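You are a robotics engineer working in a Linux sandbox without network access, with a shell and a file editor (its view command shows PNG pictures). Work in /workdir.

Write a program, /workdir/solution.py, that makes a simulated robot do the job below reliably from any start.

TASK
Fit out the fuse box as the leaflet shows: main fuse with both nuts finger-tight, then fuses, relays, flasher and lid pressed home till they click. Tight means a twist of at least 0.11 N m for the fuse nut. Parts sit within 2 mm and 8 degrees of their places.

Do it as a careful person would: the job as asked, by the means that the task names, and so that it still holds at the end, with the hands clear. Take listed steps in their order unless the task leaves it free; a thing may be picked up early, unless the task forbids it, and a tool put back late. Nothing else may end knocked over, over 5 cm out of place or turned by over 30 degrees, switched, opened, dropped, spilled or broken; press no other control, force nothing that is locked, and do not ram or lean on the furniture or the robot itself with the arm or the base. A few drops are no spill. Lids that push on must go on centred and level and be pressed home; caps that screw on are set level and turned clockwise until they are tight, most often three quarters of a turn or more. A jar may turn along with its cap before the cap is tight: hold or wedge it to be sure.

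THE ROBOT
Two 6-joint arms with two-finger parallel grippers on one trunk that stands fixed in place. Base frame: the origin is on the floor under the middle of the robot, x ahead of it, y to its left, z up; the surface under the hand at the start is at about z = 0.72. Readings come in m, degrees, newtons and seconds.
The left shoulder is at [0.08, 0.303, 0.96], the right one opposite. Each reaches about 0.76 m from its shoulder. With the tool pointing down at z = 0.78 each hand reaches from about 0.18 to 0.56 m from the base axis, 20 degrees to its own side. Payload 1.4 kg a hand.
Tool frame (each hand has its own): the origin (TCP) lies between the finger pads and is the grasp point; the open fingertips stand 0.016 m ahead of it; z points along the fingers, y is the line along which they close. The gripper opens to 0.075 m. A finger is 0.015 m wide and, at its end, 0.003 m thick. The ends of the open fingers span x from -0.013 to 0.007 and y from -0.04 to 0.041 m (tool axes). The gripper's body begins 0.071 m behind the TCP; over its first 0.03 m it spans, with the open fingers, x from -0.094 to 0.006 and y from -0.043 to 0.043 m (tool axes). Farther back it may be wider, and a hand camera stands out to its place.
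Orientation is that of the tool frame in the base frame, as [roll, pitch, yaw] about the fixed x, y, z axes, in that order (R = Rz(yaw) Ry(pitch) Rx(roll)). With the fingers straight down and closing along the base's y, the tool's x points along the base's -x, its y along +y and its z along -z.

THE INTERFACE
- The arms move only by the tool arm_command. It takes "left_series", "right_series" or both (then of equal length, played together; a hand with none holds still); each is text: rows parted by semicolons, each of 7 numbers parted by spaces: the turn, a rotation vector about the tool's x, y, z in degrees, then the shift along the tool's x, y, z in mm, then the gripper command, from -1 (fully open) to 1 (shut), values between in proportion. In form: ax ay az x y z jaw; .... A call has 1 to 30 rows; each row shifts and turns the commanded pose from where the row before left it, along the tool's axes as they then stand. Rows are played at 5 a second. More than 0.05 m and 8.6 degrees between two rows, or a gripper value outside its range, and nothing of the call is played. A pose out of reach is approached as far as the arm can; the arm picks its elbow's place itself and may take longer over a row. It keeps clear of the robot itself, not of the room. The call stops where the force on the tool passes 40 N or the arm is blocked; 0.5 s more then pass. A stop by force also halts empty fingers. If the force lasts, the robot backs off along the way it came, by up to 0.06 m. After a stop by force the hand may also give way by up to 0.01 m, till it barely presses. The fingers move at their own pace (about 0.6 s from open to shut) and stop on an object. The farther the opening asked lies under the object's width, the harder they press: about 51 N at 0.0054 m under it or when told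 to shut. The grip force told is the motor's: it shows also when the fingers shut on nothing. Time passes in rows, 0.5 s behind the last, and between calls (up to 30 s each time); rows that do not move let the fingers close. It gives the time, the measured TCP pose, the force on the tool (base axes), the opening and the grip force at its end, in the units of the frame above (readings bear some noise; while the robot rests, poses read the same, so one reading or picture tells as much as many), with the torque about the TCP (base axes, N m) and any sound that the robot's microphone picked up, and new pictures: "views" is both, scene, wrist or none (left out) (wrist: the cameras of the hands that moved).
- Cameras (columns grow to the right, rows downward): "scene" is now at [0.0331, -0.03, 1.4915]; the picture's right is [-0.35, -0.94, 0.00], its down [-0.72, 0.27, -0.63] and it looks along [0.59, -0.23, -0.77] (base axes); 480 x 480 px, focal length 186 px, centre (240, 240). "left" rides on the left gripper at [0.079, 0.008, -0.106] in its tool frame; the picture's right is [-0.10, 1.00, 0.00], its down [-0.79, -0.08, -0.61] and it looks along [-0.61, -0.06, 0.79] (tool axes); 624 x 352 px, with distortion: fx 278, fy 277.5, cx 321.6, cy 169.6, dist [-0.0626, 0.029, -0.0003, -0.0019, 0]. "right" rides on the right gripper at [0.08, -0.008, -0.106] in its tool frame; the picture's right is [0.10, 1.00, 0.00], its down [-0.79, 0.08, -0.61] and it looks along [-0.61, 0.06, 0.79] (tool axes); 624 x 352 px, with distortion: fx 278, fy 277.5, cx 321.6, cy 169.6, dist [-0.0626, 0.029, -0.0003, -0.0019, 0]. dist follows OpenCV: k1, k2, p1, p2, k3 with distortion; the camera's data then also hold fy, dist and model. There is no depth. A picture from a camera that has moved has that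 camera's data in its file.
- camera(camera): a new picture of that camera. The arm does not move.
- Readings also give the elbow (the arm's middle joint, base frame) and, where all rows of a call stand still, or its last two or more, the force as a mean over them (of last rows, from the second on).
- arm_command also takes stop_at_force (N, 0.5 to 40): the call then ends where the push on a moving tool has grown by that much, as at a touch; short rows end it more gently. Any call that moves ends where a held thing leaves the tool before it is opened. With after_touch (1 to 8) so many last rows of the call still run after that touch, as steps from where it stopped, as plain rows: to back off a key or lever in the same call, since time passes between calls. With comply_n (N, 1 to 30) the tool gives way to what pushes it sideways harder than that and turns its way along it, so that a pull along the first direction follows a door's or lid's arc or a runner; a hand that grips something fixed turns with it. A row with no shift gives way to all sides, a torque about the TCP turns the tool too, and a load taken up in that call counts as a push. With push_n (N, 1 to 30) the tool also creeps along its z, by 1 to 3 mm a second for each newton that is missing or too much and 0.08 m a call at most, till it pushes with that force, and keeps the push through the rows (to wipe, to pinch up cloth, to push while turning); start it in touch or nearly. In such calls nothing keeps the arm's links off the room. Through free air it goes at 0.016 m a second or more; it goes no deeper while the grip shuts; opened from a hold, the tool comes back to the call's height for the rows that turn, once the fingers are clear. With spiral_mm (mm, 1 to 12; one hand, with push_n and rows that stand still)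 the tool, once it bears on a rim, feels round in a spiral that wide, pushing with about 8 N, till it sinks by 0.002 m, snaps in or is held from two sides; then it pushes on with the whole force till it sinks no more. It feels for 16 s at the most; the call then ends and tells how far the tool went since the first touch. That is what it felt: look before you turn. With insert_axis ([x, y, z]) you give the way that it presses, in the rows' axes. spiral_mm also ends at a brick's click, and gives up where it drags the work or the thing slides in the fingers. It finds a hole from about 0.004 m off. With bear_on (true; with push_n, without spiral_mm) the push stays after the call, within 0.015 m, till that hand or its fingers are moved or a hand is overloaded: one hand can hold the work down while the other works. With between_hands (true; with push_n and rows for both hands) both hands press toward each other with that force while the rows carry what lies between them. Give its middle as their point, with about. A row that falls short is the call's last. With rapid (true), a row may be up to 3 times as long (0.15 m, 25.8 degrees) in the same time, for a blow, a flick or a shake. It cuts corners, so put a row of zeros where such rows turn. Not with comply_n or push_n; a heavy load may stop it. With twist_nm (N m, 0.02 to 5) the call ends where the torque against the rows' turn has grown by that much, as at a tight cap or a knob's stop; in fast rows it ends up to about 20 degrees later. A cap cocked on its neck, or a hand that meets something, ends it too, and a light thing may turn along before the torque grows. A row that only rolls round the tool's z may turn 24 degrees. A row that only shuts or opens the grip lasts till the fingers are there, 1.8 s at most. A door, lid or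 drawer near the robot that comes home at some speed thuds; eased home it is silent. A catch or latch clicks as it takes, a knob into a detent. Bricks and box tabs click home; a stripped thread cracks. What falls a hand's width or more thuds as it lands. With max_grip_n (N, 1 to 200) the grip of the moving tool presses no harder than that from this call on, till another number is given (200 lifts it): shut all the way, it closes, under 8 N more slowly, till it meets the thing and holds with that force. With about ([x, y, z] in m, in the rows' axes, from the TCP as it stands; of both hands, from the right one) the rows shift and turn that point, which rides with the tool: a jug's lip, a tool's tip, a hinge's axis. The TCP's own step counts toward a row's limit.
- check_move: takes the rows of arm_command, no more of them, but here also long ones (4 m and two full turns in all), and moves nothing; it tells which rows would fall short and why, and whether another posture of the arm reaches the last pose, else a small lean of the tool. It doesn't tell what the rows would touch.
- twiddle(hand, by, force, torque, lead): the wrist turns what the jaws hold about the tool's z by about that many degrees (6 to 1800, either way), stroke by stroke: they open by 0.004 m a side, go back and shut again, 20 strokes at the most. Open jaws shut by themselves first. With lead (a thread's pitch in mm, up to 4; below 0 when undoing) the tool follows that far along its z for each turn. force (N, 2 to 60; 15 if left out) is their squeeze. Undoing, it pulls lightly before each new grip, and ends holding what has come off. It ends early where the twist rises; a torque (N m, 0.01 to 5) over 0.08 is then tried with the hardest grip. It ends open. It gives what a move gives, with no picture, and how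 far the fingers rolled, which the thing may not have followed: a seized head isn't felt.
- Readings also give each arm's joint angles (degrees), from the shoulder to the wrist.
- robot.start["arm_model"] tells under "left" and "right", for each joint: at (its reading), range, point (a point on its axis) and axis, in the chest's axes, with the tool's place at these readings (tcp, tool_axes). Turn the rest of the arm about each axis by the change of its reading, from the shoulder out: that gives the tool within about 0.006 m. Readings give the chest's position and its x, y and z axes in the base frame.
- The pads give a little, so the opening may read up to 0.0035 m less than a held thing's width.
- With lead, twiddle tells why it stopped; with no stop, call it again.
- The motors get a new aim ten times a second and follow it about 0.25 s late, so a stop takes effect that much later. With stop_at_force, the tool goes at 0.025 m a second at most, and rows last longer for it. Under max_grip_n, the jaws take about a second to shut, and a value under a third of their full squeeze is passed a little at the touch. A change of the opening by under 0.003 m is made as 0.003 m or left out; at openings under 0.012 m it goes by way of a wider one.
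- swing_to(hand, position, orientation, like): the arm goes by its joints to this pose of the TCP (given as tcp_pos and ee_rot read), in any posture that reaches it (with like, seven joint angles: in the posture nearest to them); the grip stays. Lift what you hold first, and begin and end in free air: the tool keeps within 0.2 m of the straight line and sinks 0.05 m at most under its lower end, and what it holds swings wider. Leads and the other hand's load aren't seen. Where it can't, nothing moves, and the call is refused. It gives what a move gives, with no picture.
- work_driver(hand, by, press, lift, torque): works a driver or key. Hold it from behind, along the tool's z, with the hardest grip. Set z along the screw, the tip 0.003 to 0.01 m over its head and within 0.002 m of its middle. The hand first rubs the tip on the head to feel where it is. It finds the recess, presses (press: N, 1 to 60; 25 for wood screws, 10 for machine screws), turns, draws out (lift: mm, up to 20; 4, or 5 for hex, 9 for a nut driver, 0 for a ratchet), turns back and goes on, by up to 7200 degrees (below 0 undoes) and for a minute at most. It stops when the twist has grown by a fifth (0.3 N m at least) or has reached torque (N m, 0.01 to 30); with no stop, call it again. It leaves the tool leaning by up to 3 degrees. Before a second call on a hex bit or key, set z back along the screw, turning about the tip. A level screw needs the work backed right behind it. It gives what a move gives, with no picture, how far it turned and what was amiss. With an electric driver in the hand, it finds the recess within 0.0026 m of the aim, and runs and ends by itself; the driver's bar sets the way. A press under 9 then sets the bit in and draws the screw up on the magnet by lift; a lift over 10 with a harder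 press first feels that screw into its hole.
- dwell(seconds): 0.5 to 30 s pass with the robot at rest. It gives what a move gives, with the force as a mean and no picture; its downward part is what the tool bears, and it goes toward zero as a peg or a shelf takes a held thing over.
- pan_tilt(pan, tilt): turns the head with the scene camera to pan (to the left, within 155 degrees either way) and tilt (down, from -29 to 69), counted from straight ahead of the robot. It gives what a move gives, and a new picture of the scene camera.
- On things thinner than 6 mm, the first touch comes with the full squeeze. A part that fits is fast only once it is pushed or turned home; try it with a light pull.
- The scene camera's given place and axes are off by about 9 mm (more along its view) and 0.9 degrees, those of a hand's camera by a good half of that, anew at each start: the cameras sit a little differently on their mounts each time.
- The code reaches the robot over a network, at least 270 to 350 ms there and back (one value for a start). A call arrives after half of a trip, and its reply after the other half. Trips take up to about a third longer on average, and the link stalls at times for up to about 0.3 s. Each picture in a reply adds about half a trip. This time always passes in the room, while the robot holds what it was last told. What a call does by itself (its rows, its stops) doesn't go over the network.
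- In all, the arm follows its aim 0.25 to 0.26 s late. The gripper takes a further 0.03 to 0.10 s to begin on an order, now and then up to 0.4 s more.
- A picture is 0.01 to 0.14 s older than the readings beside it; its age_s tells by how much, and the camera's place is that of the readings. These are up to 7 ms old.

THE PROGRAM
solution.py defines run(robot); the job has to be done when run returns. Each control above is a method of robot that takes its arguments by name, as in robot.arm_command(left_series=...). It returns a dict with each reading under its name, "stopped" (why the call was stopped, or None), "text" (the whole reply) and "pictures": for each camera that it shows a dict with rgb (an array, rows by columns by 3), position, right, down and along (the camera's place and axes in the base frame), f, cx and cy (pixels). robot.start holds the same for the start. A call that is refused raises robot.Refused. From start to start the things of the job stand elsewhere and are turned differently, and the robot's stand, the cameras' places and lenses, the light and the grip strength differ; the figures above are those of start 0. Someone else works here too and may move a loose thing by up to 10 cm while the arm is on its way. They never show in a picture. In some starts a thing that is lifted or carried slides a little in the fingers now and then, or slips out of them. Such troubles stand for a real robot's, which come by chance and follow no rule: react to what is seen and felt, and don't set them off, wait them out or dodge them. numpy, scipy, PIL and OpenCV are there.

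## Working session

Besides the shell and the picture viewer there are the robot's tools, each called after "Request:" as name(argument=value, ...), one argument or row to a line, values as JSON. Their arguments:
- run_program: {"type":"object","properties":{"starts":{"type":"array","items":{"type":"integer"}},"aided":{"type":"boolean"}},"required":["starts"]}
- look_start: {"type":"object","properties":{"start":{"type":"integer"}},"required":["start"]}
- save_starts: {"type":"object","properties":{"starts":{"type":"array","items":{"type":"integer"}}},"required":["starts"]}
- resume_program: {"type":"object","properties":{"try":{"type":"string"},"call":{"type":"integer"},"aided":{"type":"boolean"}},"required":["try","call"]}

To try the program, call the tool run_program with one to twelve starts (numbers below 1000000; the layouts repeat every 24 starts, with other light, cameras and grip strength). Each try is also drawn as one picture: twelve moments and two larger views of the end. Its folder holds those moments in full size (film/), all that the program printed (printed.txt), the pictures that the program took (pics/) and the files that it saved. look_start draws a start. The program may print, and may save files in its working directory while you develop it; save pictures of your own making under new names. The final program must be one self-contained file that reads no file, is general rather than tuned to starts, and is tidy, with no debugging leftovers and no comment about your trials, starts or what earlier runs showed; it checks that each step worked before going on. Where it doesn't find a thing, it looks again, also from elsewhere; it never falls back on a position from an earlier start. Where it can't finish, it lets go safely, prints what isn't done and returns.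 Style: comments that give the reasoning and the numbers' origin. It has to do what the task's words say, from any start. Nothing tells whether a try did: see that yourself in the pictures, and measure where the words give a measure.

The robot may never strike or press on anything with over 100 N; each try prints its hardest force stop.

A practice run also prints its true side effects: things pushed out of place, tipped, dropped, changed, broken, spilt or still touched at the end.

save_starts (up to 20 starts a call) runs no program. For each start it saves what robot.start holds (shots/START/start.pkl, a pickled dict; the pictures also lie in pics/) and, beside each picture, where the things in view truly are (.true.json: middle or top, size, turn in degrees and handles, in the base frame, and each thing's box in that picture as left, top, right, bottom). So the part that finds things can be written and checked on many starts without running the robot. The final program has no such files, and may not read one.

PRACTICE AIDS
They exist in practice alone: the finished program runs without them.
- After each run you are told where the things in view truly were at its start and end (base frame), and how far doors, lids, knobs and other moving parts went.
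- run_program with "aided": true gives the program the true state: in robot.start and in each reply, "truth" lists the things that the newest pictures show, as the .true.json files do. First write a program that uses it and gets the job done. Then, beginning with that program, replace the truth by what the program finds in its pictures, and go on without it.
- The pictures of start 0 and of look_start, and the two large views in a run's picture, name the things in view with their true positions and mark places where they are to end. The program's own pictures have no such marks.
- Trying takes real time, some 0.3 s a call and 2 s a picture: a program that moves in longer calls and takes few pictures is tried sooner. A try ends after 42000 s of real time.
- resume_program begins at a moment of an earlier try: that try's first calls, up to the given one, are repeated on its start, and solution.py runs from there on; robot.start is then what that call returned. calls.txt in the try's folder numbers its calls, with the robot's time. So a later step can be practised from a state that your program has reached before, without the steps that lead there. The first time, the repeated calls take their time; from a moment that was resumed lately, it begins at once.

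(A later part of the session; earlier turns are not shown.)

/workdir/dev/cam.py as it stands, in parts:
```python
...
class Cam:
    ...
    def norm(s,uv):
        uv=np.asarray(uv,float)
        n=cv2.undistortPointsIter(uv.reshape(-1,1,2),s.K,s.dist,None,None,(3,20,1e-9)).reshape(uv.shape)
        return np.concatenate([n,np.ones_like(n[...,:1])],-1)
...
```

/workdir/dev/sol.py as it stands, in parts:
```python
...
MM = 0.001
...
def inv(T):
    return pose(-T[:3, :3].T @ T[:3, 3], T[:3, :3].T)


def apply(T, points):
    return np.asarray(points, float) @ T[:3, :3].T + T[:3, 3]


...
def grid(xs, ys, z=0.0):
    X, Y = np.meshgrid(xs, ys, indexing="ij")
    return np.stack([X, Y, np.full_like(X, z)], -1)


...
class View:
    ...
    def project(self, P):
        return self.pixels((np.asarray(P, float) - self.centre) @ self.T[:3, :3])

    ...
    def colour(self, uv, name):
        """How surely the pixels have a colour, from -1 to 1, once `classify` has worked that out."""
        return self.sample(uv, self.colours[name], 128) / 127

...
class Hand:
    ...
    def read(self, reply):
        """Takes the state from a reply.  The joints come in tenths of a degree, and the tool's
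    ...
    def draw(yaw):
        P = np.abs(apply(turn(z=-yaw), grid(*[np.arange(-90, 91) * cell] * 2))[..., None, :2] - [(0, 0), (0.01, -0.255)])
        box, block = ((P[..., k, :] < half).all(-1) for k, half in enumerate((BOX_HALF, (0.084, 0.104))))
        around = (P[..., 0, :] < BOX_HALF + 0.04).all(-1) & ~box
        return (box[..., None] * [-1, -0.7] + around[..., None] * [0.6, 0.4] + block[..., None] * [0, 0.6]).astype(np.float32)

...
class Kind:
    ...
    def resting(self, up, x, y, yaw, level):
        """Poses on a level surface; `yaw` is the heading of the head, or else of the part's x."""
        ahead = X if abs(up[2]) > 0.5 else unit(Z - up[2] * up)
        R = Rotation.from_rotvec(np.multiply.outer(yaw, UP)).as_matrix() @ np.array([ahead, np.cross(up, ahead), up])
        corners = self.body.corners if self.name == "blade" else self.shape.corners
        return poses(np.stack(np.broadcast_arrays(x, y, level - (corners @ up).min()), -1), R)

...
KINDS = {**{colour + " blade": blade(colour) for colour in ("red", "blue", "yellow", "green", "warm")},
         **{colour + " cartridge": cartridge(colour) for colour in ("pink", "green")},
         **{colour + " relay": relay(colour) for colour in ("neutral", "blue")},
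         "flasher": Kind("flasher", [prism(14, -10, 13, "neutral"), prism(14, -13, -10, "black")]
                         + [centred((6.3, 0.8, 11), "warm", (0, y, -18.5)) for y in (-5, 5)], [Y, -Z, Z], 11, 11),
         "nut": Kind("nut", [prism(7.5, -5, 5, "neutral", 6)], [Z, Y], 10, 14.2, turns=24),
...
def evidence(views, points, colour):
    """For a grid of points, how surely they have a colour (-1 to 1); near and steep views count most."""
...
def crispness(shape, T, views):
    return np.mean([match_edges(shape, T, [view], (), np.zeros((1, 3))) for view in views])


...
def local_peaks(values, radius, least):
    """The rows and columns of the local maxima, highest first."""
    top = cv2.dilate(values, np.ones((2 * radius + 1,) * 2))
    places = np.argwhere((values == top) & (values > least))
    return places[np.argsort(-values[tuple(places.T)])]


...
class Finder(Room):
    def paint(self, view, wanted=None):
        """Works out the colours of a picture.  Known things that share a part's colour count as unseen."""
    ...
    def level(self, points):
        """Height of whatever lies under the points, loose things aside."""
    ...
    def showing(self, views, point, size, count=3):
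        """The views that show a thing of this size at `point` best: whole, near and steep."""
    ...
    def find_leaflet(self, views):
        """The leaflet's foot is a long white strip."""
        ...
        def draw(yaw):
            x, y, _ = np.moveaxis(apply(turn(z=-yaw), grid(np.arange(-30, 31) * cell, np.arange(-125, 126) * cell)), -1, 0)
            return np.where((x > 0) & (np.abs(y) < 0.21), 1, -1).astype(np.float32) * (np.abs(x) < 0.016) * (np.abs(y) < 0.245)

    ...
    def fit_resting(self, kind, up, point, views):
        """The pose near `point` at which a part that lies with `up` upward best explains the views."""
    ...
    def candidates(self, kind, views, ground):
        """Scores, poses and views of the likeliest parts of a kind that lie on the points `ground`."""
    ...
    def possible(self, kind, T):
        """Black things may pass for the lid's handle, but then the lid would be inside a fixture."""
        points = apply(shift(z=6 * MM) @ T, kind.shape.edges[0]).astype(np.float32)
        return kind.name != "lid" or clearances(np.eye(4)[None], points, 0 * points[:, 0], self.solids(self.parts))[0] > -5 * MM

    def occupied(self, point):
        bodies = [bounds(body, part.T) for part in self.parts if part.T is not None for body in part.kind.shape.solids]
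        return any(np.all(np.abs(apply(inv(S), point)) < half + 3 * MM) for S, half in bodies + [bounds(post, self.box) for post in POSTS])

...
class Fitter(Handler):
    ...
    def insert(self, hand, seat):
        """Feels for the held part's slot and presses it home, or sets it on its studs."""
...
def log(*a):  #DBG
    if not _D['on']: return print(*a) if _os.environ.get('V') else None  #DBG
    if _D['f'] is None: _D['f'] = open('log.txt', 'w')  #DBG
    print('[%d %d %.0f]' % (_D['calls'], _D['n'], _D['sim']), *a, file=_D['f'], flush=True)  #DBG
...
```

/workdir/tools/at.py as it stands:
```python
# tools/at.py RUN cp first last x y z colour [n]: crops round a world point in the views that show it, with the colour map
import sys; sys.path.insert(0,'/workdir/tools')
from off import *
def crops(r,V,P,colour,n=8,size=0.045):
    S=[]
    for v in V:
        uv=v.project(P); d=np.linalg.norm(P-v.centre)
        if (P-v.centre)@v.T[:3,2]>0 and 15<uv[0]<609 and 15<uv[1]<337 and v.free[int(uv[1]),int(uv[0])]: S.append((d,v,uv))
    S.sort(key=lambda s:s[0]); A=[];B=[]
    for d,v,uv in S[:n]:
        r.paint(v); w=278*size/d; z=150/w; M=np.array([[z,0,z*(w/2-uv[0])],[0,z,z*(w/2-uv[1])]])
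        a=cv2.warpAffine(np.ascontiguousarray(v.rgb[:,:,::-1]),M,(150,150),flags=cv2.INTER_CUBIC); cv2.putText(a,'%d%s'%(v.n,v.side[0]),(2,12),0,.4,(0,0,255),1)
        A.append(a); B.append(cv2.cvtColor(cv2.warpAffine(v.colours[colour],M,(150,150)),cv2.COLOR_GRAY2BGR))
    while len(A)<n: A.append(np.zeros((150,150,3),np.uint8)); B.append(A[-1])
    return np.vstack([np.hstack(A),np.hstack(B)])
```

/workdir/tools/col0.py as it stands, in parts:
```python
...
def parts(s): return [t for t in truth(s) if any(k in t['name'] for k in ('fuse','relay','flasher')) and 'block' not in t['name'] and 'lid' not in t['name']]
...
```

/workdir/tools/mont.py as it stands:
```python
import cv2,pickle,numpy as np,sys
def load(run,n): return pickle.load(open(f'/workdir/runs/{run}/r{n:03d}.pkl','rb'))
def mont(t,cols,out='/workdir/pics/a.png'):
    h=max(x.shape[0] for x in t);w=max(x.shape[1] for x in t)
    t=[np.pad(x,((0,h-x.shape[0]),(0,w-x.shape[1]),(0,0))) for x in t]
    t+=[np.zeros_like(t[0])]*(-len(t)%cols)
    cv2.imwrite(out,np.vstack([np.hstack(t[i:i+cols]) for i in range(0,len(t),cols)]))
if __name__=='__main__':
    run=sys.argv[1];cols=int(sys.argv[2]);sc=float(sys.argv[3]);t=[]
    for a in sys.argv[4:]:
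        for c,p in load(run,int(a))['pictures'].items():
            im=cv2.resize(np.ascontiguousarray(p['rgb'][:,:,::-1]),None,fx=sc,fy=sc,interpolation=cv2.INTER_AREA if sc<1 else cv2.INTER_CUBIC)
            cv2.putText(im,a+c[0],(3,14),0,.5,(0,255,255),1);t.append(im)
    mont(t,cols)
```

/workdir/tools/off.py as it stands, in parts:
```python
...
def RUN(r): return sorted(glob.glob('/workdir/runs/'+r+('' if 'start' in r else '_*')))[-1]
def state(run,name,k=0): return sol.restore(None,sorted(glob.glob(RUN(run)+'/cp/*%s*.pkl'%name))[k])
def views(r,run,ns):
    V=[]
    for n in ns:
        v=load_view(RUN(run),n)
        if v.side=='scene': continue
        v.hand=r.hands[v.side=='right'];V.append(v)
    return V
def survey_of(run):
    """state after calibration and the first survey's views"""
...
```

View /workdir/pics/a.png

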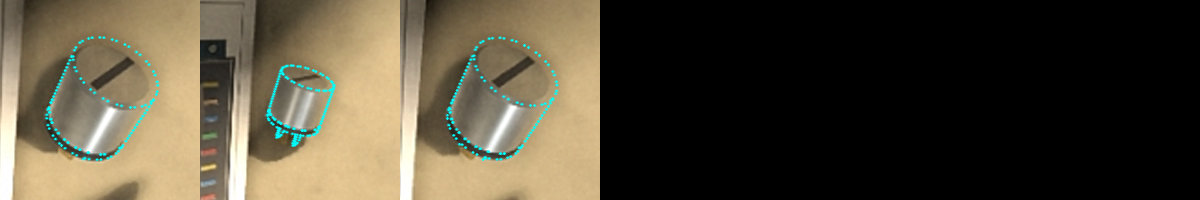

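```bash
cd /workdir; cat > /tmp/a.py <<'E'
import sys; sys.path.insert(0,'/workdir/tools')
from at import *
run='064_start1004'; r=state(run,'trouble',-3); r.parts[-1].T=None
P=apply(r.box,(0.189,0.303,0.024)); R=[]
V=views(r,run,list(range(32,59))+list(range(83,110))+list(range(440,467))+list(range(946,973)))
C=crops(r,V,P,'dark',8,0.3)
D=crops(r,V,P,'haze',8,0.3)
cv2.imwrite('/workdir/pics/a.png',np.vstack([C,D[150:]]))
print([(v.n,v.side[0]) for v in V][-27:])
E
python3 /tmp/a.py; sed -n '/def view_posture/,/def pictures/p' src/s5_room.py
```

```text
[(946, 'r'), (947, 'r'), (948, 'r'), (949, 'r'), (950, 'r'), (951, 'r'), (952, 'r'), (953, 'r'), (954, 'r'), (955, 'r'), (956, 'r'), (957, 'r'), (958, 'r'), (959, 'r'), (960, 'r'), (961, 'r'), (962, 'r'), (963, 'r'), (964, 'l'), (965, 'l'), (966, 'l'), (967, 'l'), (968, 'l'), (969, 'l'), (970, 'l'), (971, 'l'), (972, 'l')]
    def view_posture(self, hand, target, near, needed=25 * MM, way=-UP):
        """A posture that shows `target` from about the distance `near`, looking along `way`; or None."""
        distance, lean, roll, side = combinations(near * np.array([1, 1.15, 1.3, 1.5, 1.8]), np.arange(-30, 56, 5) * DEG,
                                                  np.arange(-90, 91, 30) * DEG, np.array([-15, 0, 15]) * DEG)
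        T, sight = self.view_poses(hand, target, distance, lean, roll, side)
        way = unit(way - (max(0, 0.21 - target[0]) / 0.06, 0, 0))        # so that the plate does not hide it
        cost = np.log(distance / np.clip(sight @ way, 0.05, 1) ** 2) + 0.05 * np.abs(roll) + 0.2 * np.abs(side)
        return next(self.first_clear(hand, T, lambda q: cost + 0.1 * np.abs(q[:, 5] - hand.q[5]), needed), None)

    def look(self, hand):
        hand.play([hand.command], views="wrist")       # the arm creeps on for a moment after a move
        return hand.view(hand.reply["pictures"][hand.side])

    def picture(self, hand, posture):
        """A view from a posture.  If the arm stops short, the view is as good for being known."""
        with contextlib.suppress(Trouble):
            self.travel(hand, posture)
        if np.abs(posture - hand.q).max() > 3 * DEG: log('PICTURE short', hand.stop, (posture - hand.q) / DEG)  #DBG
        return self.look(hand)

    def pictures(self, targets, near):
```

View /workdir/pics/a.png

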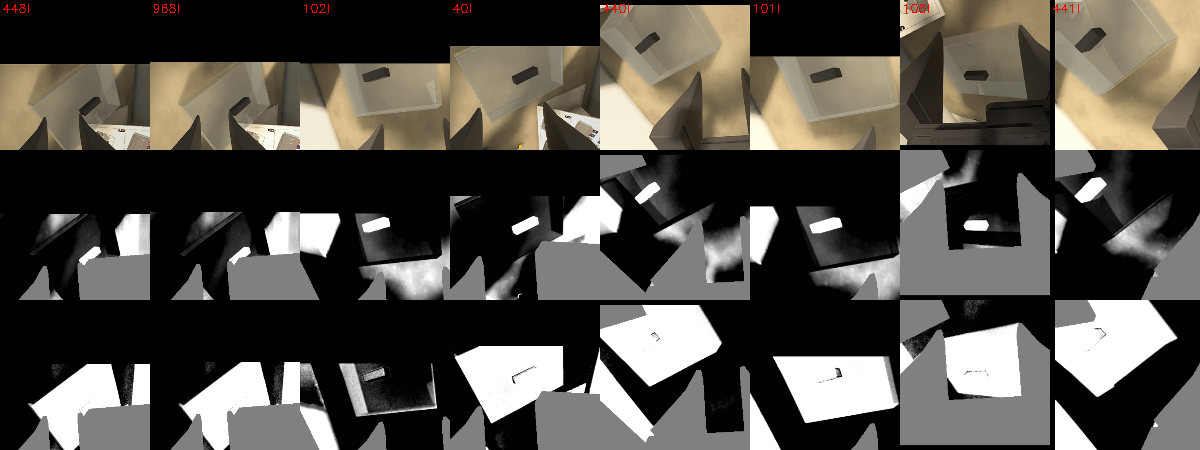

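```bash
cd /workdir; cat > /tmp/a.py <<'E'
import sys; sys.path.insert(0,'/workdir/tools')
from at import *
run='064_start1004'; r=state(run,'trouble',-3); r.parts[-1].T=None; kind=KINDS['lid']
t=[]
for a,b in (135,162),(440,467),(946,973):
  V=views(r,run,range(a,b))
  for v in V: r.paint(v)
  ground = apply(r.box, grid(np.arange(-0.32, 0.32, 2 * MM), np.arange(-0.56, 0.52, 2 * MM))); ground[..., 2] = r.level(ground)
  points = ground + (0, 0, kind.resting(kind.ups[0], 0, 0, 0.0, 0)[2, 3] + 1 * MM)
  plane = evidence(V, points, kind.colour)
  plane = np.minimum(plane, 3 * cv2.blur(evidence(V, points, "haze"), (45, 45)))
  width = np.prod(kind.half) ** (1 / 3) / np.linalg.norm(points[1, 0] - points[0, 0])
  blobs = cv2.GaussianBlur(plane.clip(0), (0, 0), 0.6 * width) - cv2.GaussianBlur(plane.clip(0), (0, 0), 1.5 * width)
  pk=local_peaks(blobs, int(1.5 * width), 0.08)
  for i,(p,bl) in enumerate(zip(points[tuple(pk.T)],blobs[tuple(pk.T)])):
    seen=r.showing(V,p,kind.half.max())
    if seen:
        s,T=r.fit_resting(kind,Z,p,seen); print(a,i,(apply(inv(r.box),p)/MM).round(),'%.2f s %.2f cr %.2f'%(bl,s,crispness(kind.shape,T,seen)),r.occupied(p),r.possible(kind,T),[v.n for v in seen])
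        if apply(inv(r.box),p)[0]>.18 and .3>apply(inv(r.box),p)[1]>.2: t.append(draw(seen[0],[(kind.shape,T)],T[:3,3],300,1))
    else: print(a,i,(apply(inv(r.box),p)/MM).round(),'unseen')
mont(t,4)
print(apply(inv(r.box),r.leaflet[:3,3]))
E
python3 /tmp/a.py; sed -n '/def solids/,/def [a-r]/p' src/s5_room.py | head -40; grep -n '^LEAFLET\|^STAND' src/*.py
```

```text
135 0 [176. 302.  25.] 0.49 s 0.11 cr 0.86 False True [160]
135 1 [236. 230.  25.] 0.34 s 0.00 cr 0.72 False False [143]
135 2 [-274. -138.   25.] 0.34 s 0.40 cr 0.76 False True [138]
135 3 [-274. -162.   25.] 0.33 s 0.46 cr 0.76 False True [138]
135 4 [-306.  -70.   25.] 0.32 s 0.35 cr 0.98 False True [138]
135 5 [-26.  72.  53.] 0.21 s 0.29 cr 0.97 False True [142, 141]
135 6 [204. 496.  25.] unseen
135 7 [78. -6. 25.] 0.13 s 0.38 cr 1.33 False False [143, 138, 136]
135 8 [244. 490.  25.] 0.12 s 0.04 cr 1.38 False False [143]
135 9 [ 96. 496.  25.] 0.10 s 0.39 cr 1.51 False False [142]
135 10 [120. 518.  25.] 0.09 s 0.22 cr 1.55 False False [142]
135 11 [-314.   60.   25.] 0.09 s 0.13 cr 0.61 False True [140, 139]
440 0 [202. 232.  25.] 0.46 s 0.93 cr 2.50 False False [440, 459]
440 1 [228. 240.  25.] 0.46 s 0.95 cr 2.51 False False [440, 459, 460]
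440 2 [318. 226.  25.] 0.29 s 0.25 cr 0.91 False False [440]
440 3 [318. 202.  25.] unseen
440 4 [-310.  -52.   25.] 0.26 s 0.13 cr 0.67 False True [456, 444]
440 5 [-320. -198.   25.] 0.23 s 0.47 cr 0.66 False True [444]
440 6 [-320. -324.   25.] 0.22 s 0.26 cr 0.63 False True [444]
440 7 [-304. -142.   25.] 0.17 s 0.26 cr 0.70 False True [444, 456]
440 8 [-320.    6.   25.] 0.16 s 0.09 cr 0.73 False True [455, 457, 444]
440 9 [-14.  92.  53.] 0.16 s 0.02 cr 1.06 False True [458, 456]
440 10 [-320.   50.   25.] 0.11 s 0.10 cr 0.61 False True [457]
440 11 [78. 14. 25.] 0.10 s 0.16 cr 1.09 False False [460, 455]
946 0 [230. 242.  25.] 0.47 s 0.85 cr 2.53 False False [961, 962]
946 1 [202. 232.  25.] 0.47 s 0.91 cr 2.54 False False [962, 967]
946 2 [318. 234.  25.] 0.43 s 0.32 cr 1.02 False False [968, 969, 967]
946 3 [-294.  334.   25.] 0.34 s 0.38 cr 0.48 False True [970]
946 4 [-28. 108.  29.] 0.28 s 0.22 cr 1.27 False False [966, 948, 962]
946 5 [-320.  288.   25.] 0.24 s 0.18 cr 0.82 False True [970]
946 6 [ 10. 100.  29.] 0.24 s 0.03 cr 1.39 False False [962, 966]
946 7 [ 304. -358.   25.] 0.18 s 0.09 cr 1.06 False True [952]
946 8 [-320.  106.   25.] 0.18 s 0.15 cr 0.76 False True [946, 971]
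946 9 [ 318. -316.   25.] 0.18 s 0.01 cr 1.05 False False [952]
946 10 [ 252. -314.   25.] 0.16 s 0.00 cr 0.63 False False [951, 952]
946 11 [228. 326.  25.] 0.12 s 0.19 cr 0.56 False True [969]
946 12 [-308.   34.   25.] 0.11 s 0.00 cr 0.70 False True [946]
946 13 [-320.  170.   25.] 0.10 s 0.04 cr 0.66 False True [971, 970, 946]
946 14 [52. 58. 53.] 0.10 s 0.32 cr 1.28 False True [961]
946 15 [ 260. -350.   25.] 0.10 s 0.00 cr 0.68 False True [951, 952, 953]
[ 0.24 -0.03 -0.03]
    def solids(self, without=()):
        return [bounds(body, T) for body, T in self.bodies(without)]

    def room(self, hand, T, opening=None, without=(), floor=True):
src/s3_box.py:29:LEAFLET = brick((0, -210, 0), (60, 210, 330), None)
src/s3_box.py:30:LEAFLET_LEAN = turn(y=36 * DEG)
```

```bash
cd /workdir; cat > /tmp/lid.py <<'E'
import sys;sys.path.insert(0,'/workdir/tools')
from off import *
sol.Finder.possible=lambda *a:True
k=KINDS['lid']
for run in sys.argv[1:]:
    r,V=survey_of(run); r.find_leaflet(V)
    for v in V: r.paint(v)
    ground = apply(r.box, grid(np.arange(-0.32, 0.32, 2 * MM), np.arange(-0.56, 0.52, 2 * MM)))
    ground[..., 2] = r.level(ground)
    c=sorted([(s,crispness(k.shape,T,S),apply(inv(r.box),T[:3,3])[:2]/MM) for s,T,S in r.candidates(k,V,ground)],key=lambda x:-x[0])
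    true=[x for x in c if np.linalg.norm(x[2]-c[0][2])<25]; false=[x for x in c if np.linalg.norm(x[2]-c[0][2])>=25 and x[0]>.2]
    o=''
    if not run.startswith('044') and not run.startswith('031'):
        f=state(run,'found'); L=open(RUN(run)+'/log.txt').read().splitlines(); b=int([l for l in L if 'checkpoint found' in l][0].split()[1])
        W=views(f,run,range(b-50,b+1))
        for v in W: f.paint(v)
        for i in 5,7,8:
            T=f.parts[i].T
            if T is None: continue
            top = T[:3, 3] + grid(*[np.arange(-8, 9, 2) * MM] * 2, 12 * MM)
            o+=' %s '%f.parts[i].name[0]+','.join('%d'%(100*np.median(v.colour(v.project(top), "shade"))) for v in f.showing(W,T[:3,3],.014))
    print(run[9:],' '.join('%.2f/%.1f'%x[:2] for x in true),'| F',' '.join('%.2f/%.1f'%x[:2] for x in false[:3]),'|',o,flush=True)
E
A=$(ls -d runs/0{64,63,59,44,31}_* | xargs -n1 basename); (python3 /tmp/lid.py $(echo "$A" | awk 'NR%2') > /tmp/a1 &  python3 /tmp/lid.py $(echo "$A" | awk 'NR%2==0') > /tmp/a2; wait); cat /tmp/a1 /tmp/a2
```

```text
13 0.82/1.6 | F 0.26/1.0 | 
22 0.90/2.7 0.80/2.6 | F 0.68/0.8 | 
24 0.84/1.6 0.84/1.6 | F  | 
26 0.83/2.0 0.65/2.2 | F 0.45/1.1 | 
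29 0.83/2.0 | F 0.51/1.0 0.30/1.0 | 
34 0.82/2.3 | F 0.35/0.9 0.31/1.1 | 
36 0.83/1.7 0.79/1.3 | F 0.44/1.1 0.38/1.0 | 
42 0.81/2.2 | F 0.34/0.9 0.22/0.7 | 
49 0.80/2.6 0.00/0.7 | F  |  h -33,-5,-37 p -7,10 f 22,15,20
69 0.87/1.9 | F 0.54/1.3 0.39/0.9 0.28/1.2 |  h -39,-32,3 p 2,11,10 f 15,17
74 0.85/1.8 0.83/1.7 | F 0.74/0.9 0.50/0.7 0.40/1.1 |  h -34,-25,-36 p 9,7,14 f 22,33,22
84 0.84/2.0 0.82/2.1 | F 0.49/0.9 0.25/0.5 |  h -31,-36,-36 p 6 f 3,11
1004 0.90/1.5 | F 0.66/1.2 0.32/1.3 0.25/0.7 |  h -27,-28,-28 p 3,11,8 f -7,-13
1016 0.88/2.8 0.87/2.8 | F 0.31/1.2 |  h -22,-16,0 p 4,0 f 9
1032 0.87/1.9 | F 0.59/0.8 0.39/0.5 0.20/1.0 |  h -49,-52 p 10,11,11 f 13,16
1050 0.45/2.5 | F 0.27/1.1 |  h -3,-14,-29 p 23,19,23 f 5,11,9
1004 0.91/1.5 | F 0.73/1.2 0.49/1.3 0.33/0.8 |  h -28,-24,-27 p 5,11,8
1010 0.85/2.1 | F 0.68/0.9 0.33/1.1 0.23/0.5 |  h -32,-33 p 32,9,19 f 18,33,19
1030 0.72/2.0 | F 0.40/0.9 0.32/0.9 0.25/1.1 |  h -40,-19,-24 p 7,8,8 f 39,0,22
1050 0.44/2.5 | F 0.38/0.6 0.37/0.8 0.29/0.8 |  h -3,-14,-30 p 22,19,23 f 13,10,8
15 0.68/0.8 | F 0.60/1.6 0.40/0.8 0.37/0.8 | 
4 0.75/2.1 | F 0.33/1.0 0.24/1.0 | 
25 0.81/1.9 | F 0.25/0.9 0.20/0.8 | 
27 0.80/2.0 | F 0.56/0.8 0.54/1.0 0.46/1.0 | 
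31 0.94/1.7 | F 0.71/1.9 0.41/1.2 0.30/1.0 | 
35 0.83/2.5 0.71/2.8 | F 0.50/1.4 0.38/1.1 0.38/0.9 | 
38 0.84/2.2 0.73/1.9 | F 0.45/0.9 0.38/1.0 0.33/1.1 | 
43 0.91/2.3 | F 0.25/0.9 0.21/0.7 | 
51 0.90/2.2 0.89/2.4 | F 0.34/1.2 0.32/0.9 |  h -36,-29,-4 p 9,4,5 f 3,18,13
72 0.83/1.9 | F  |  h -46,-45,-43 p 2,5,5 f 11,17
82 0.56/2.5 | F 0.45/2.0 0.36/1.0 |  h -62,-55,-44 p 14,8,18 f -3,0,-5
95 0.87/2.5 0.80/2.4 | F 0.29/0.6 0.28/1.0 |  h -18,-18,-40 p 7,14,11 f -7
1005 0.88/2.1 0.83/2.0 | F 0.33/0.9 |  h -30,-32,-13 p 12,9,10 f 0,0
1020 0.86/1.8 0.84/1.6 | F 0.77/1.1 0.32/0.6 0.32/0.7 |  h -40,-42 p 7,7 f 5,14
1045 0.74/2.3 0.73/2.5 | F 0.32/0.9 0.24/0.6 0.23/0.7 |  h -37,-37 p 7,3,7 f 12,9
1055 0.84/2.2 0.84/2.2 | F 0.68/1.2 |  h -24,-42 p 10,0,3 f 6,3
1006 0.88/1.9 | F 0.40/0.9 0.23/1.1 |  h -43,-36,-38 p 7,11,10 f 35,25,22
1025 0.87/1.9 0.79/2.0 | F 0.54/1.1 0.33/1.1 |  h -25,-22 p 10,7,4 f 7,9,4
1045 0.76/2.5 0.74/2.4 | F 0.23/0.7 |  h -37,-37,-36 p 7,3,9 f 14,14,22
1055 0.85/2.4 0.85/2.4 | F 0.70/1.2 0.26/1.2 |  h -28,-39,-42 p 10,1,3 f 11,3,10
```

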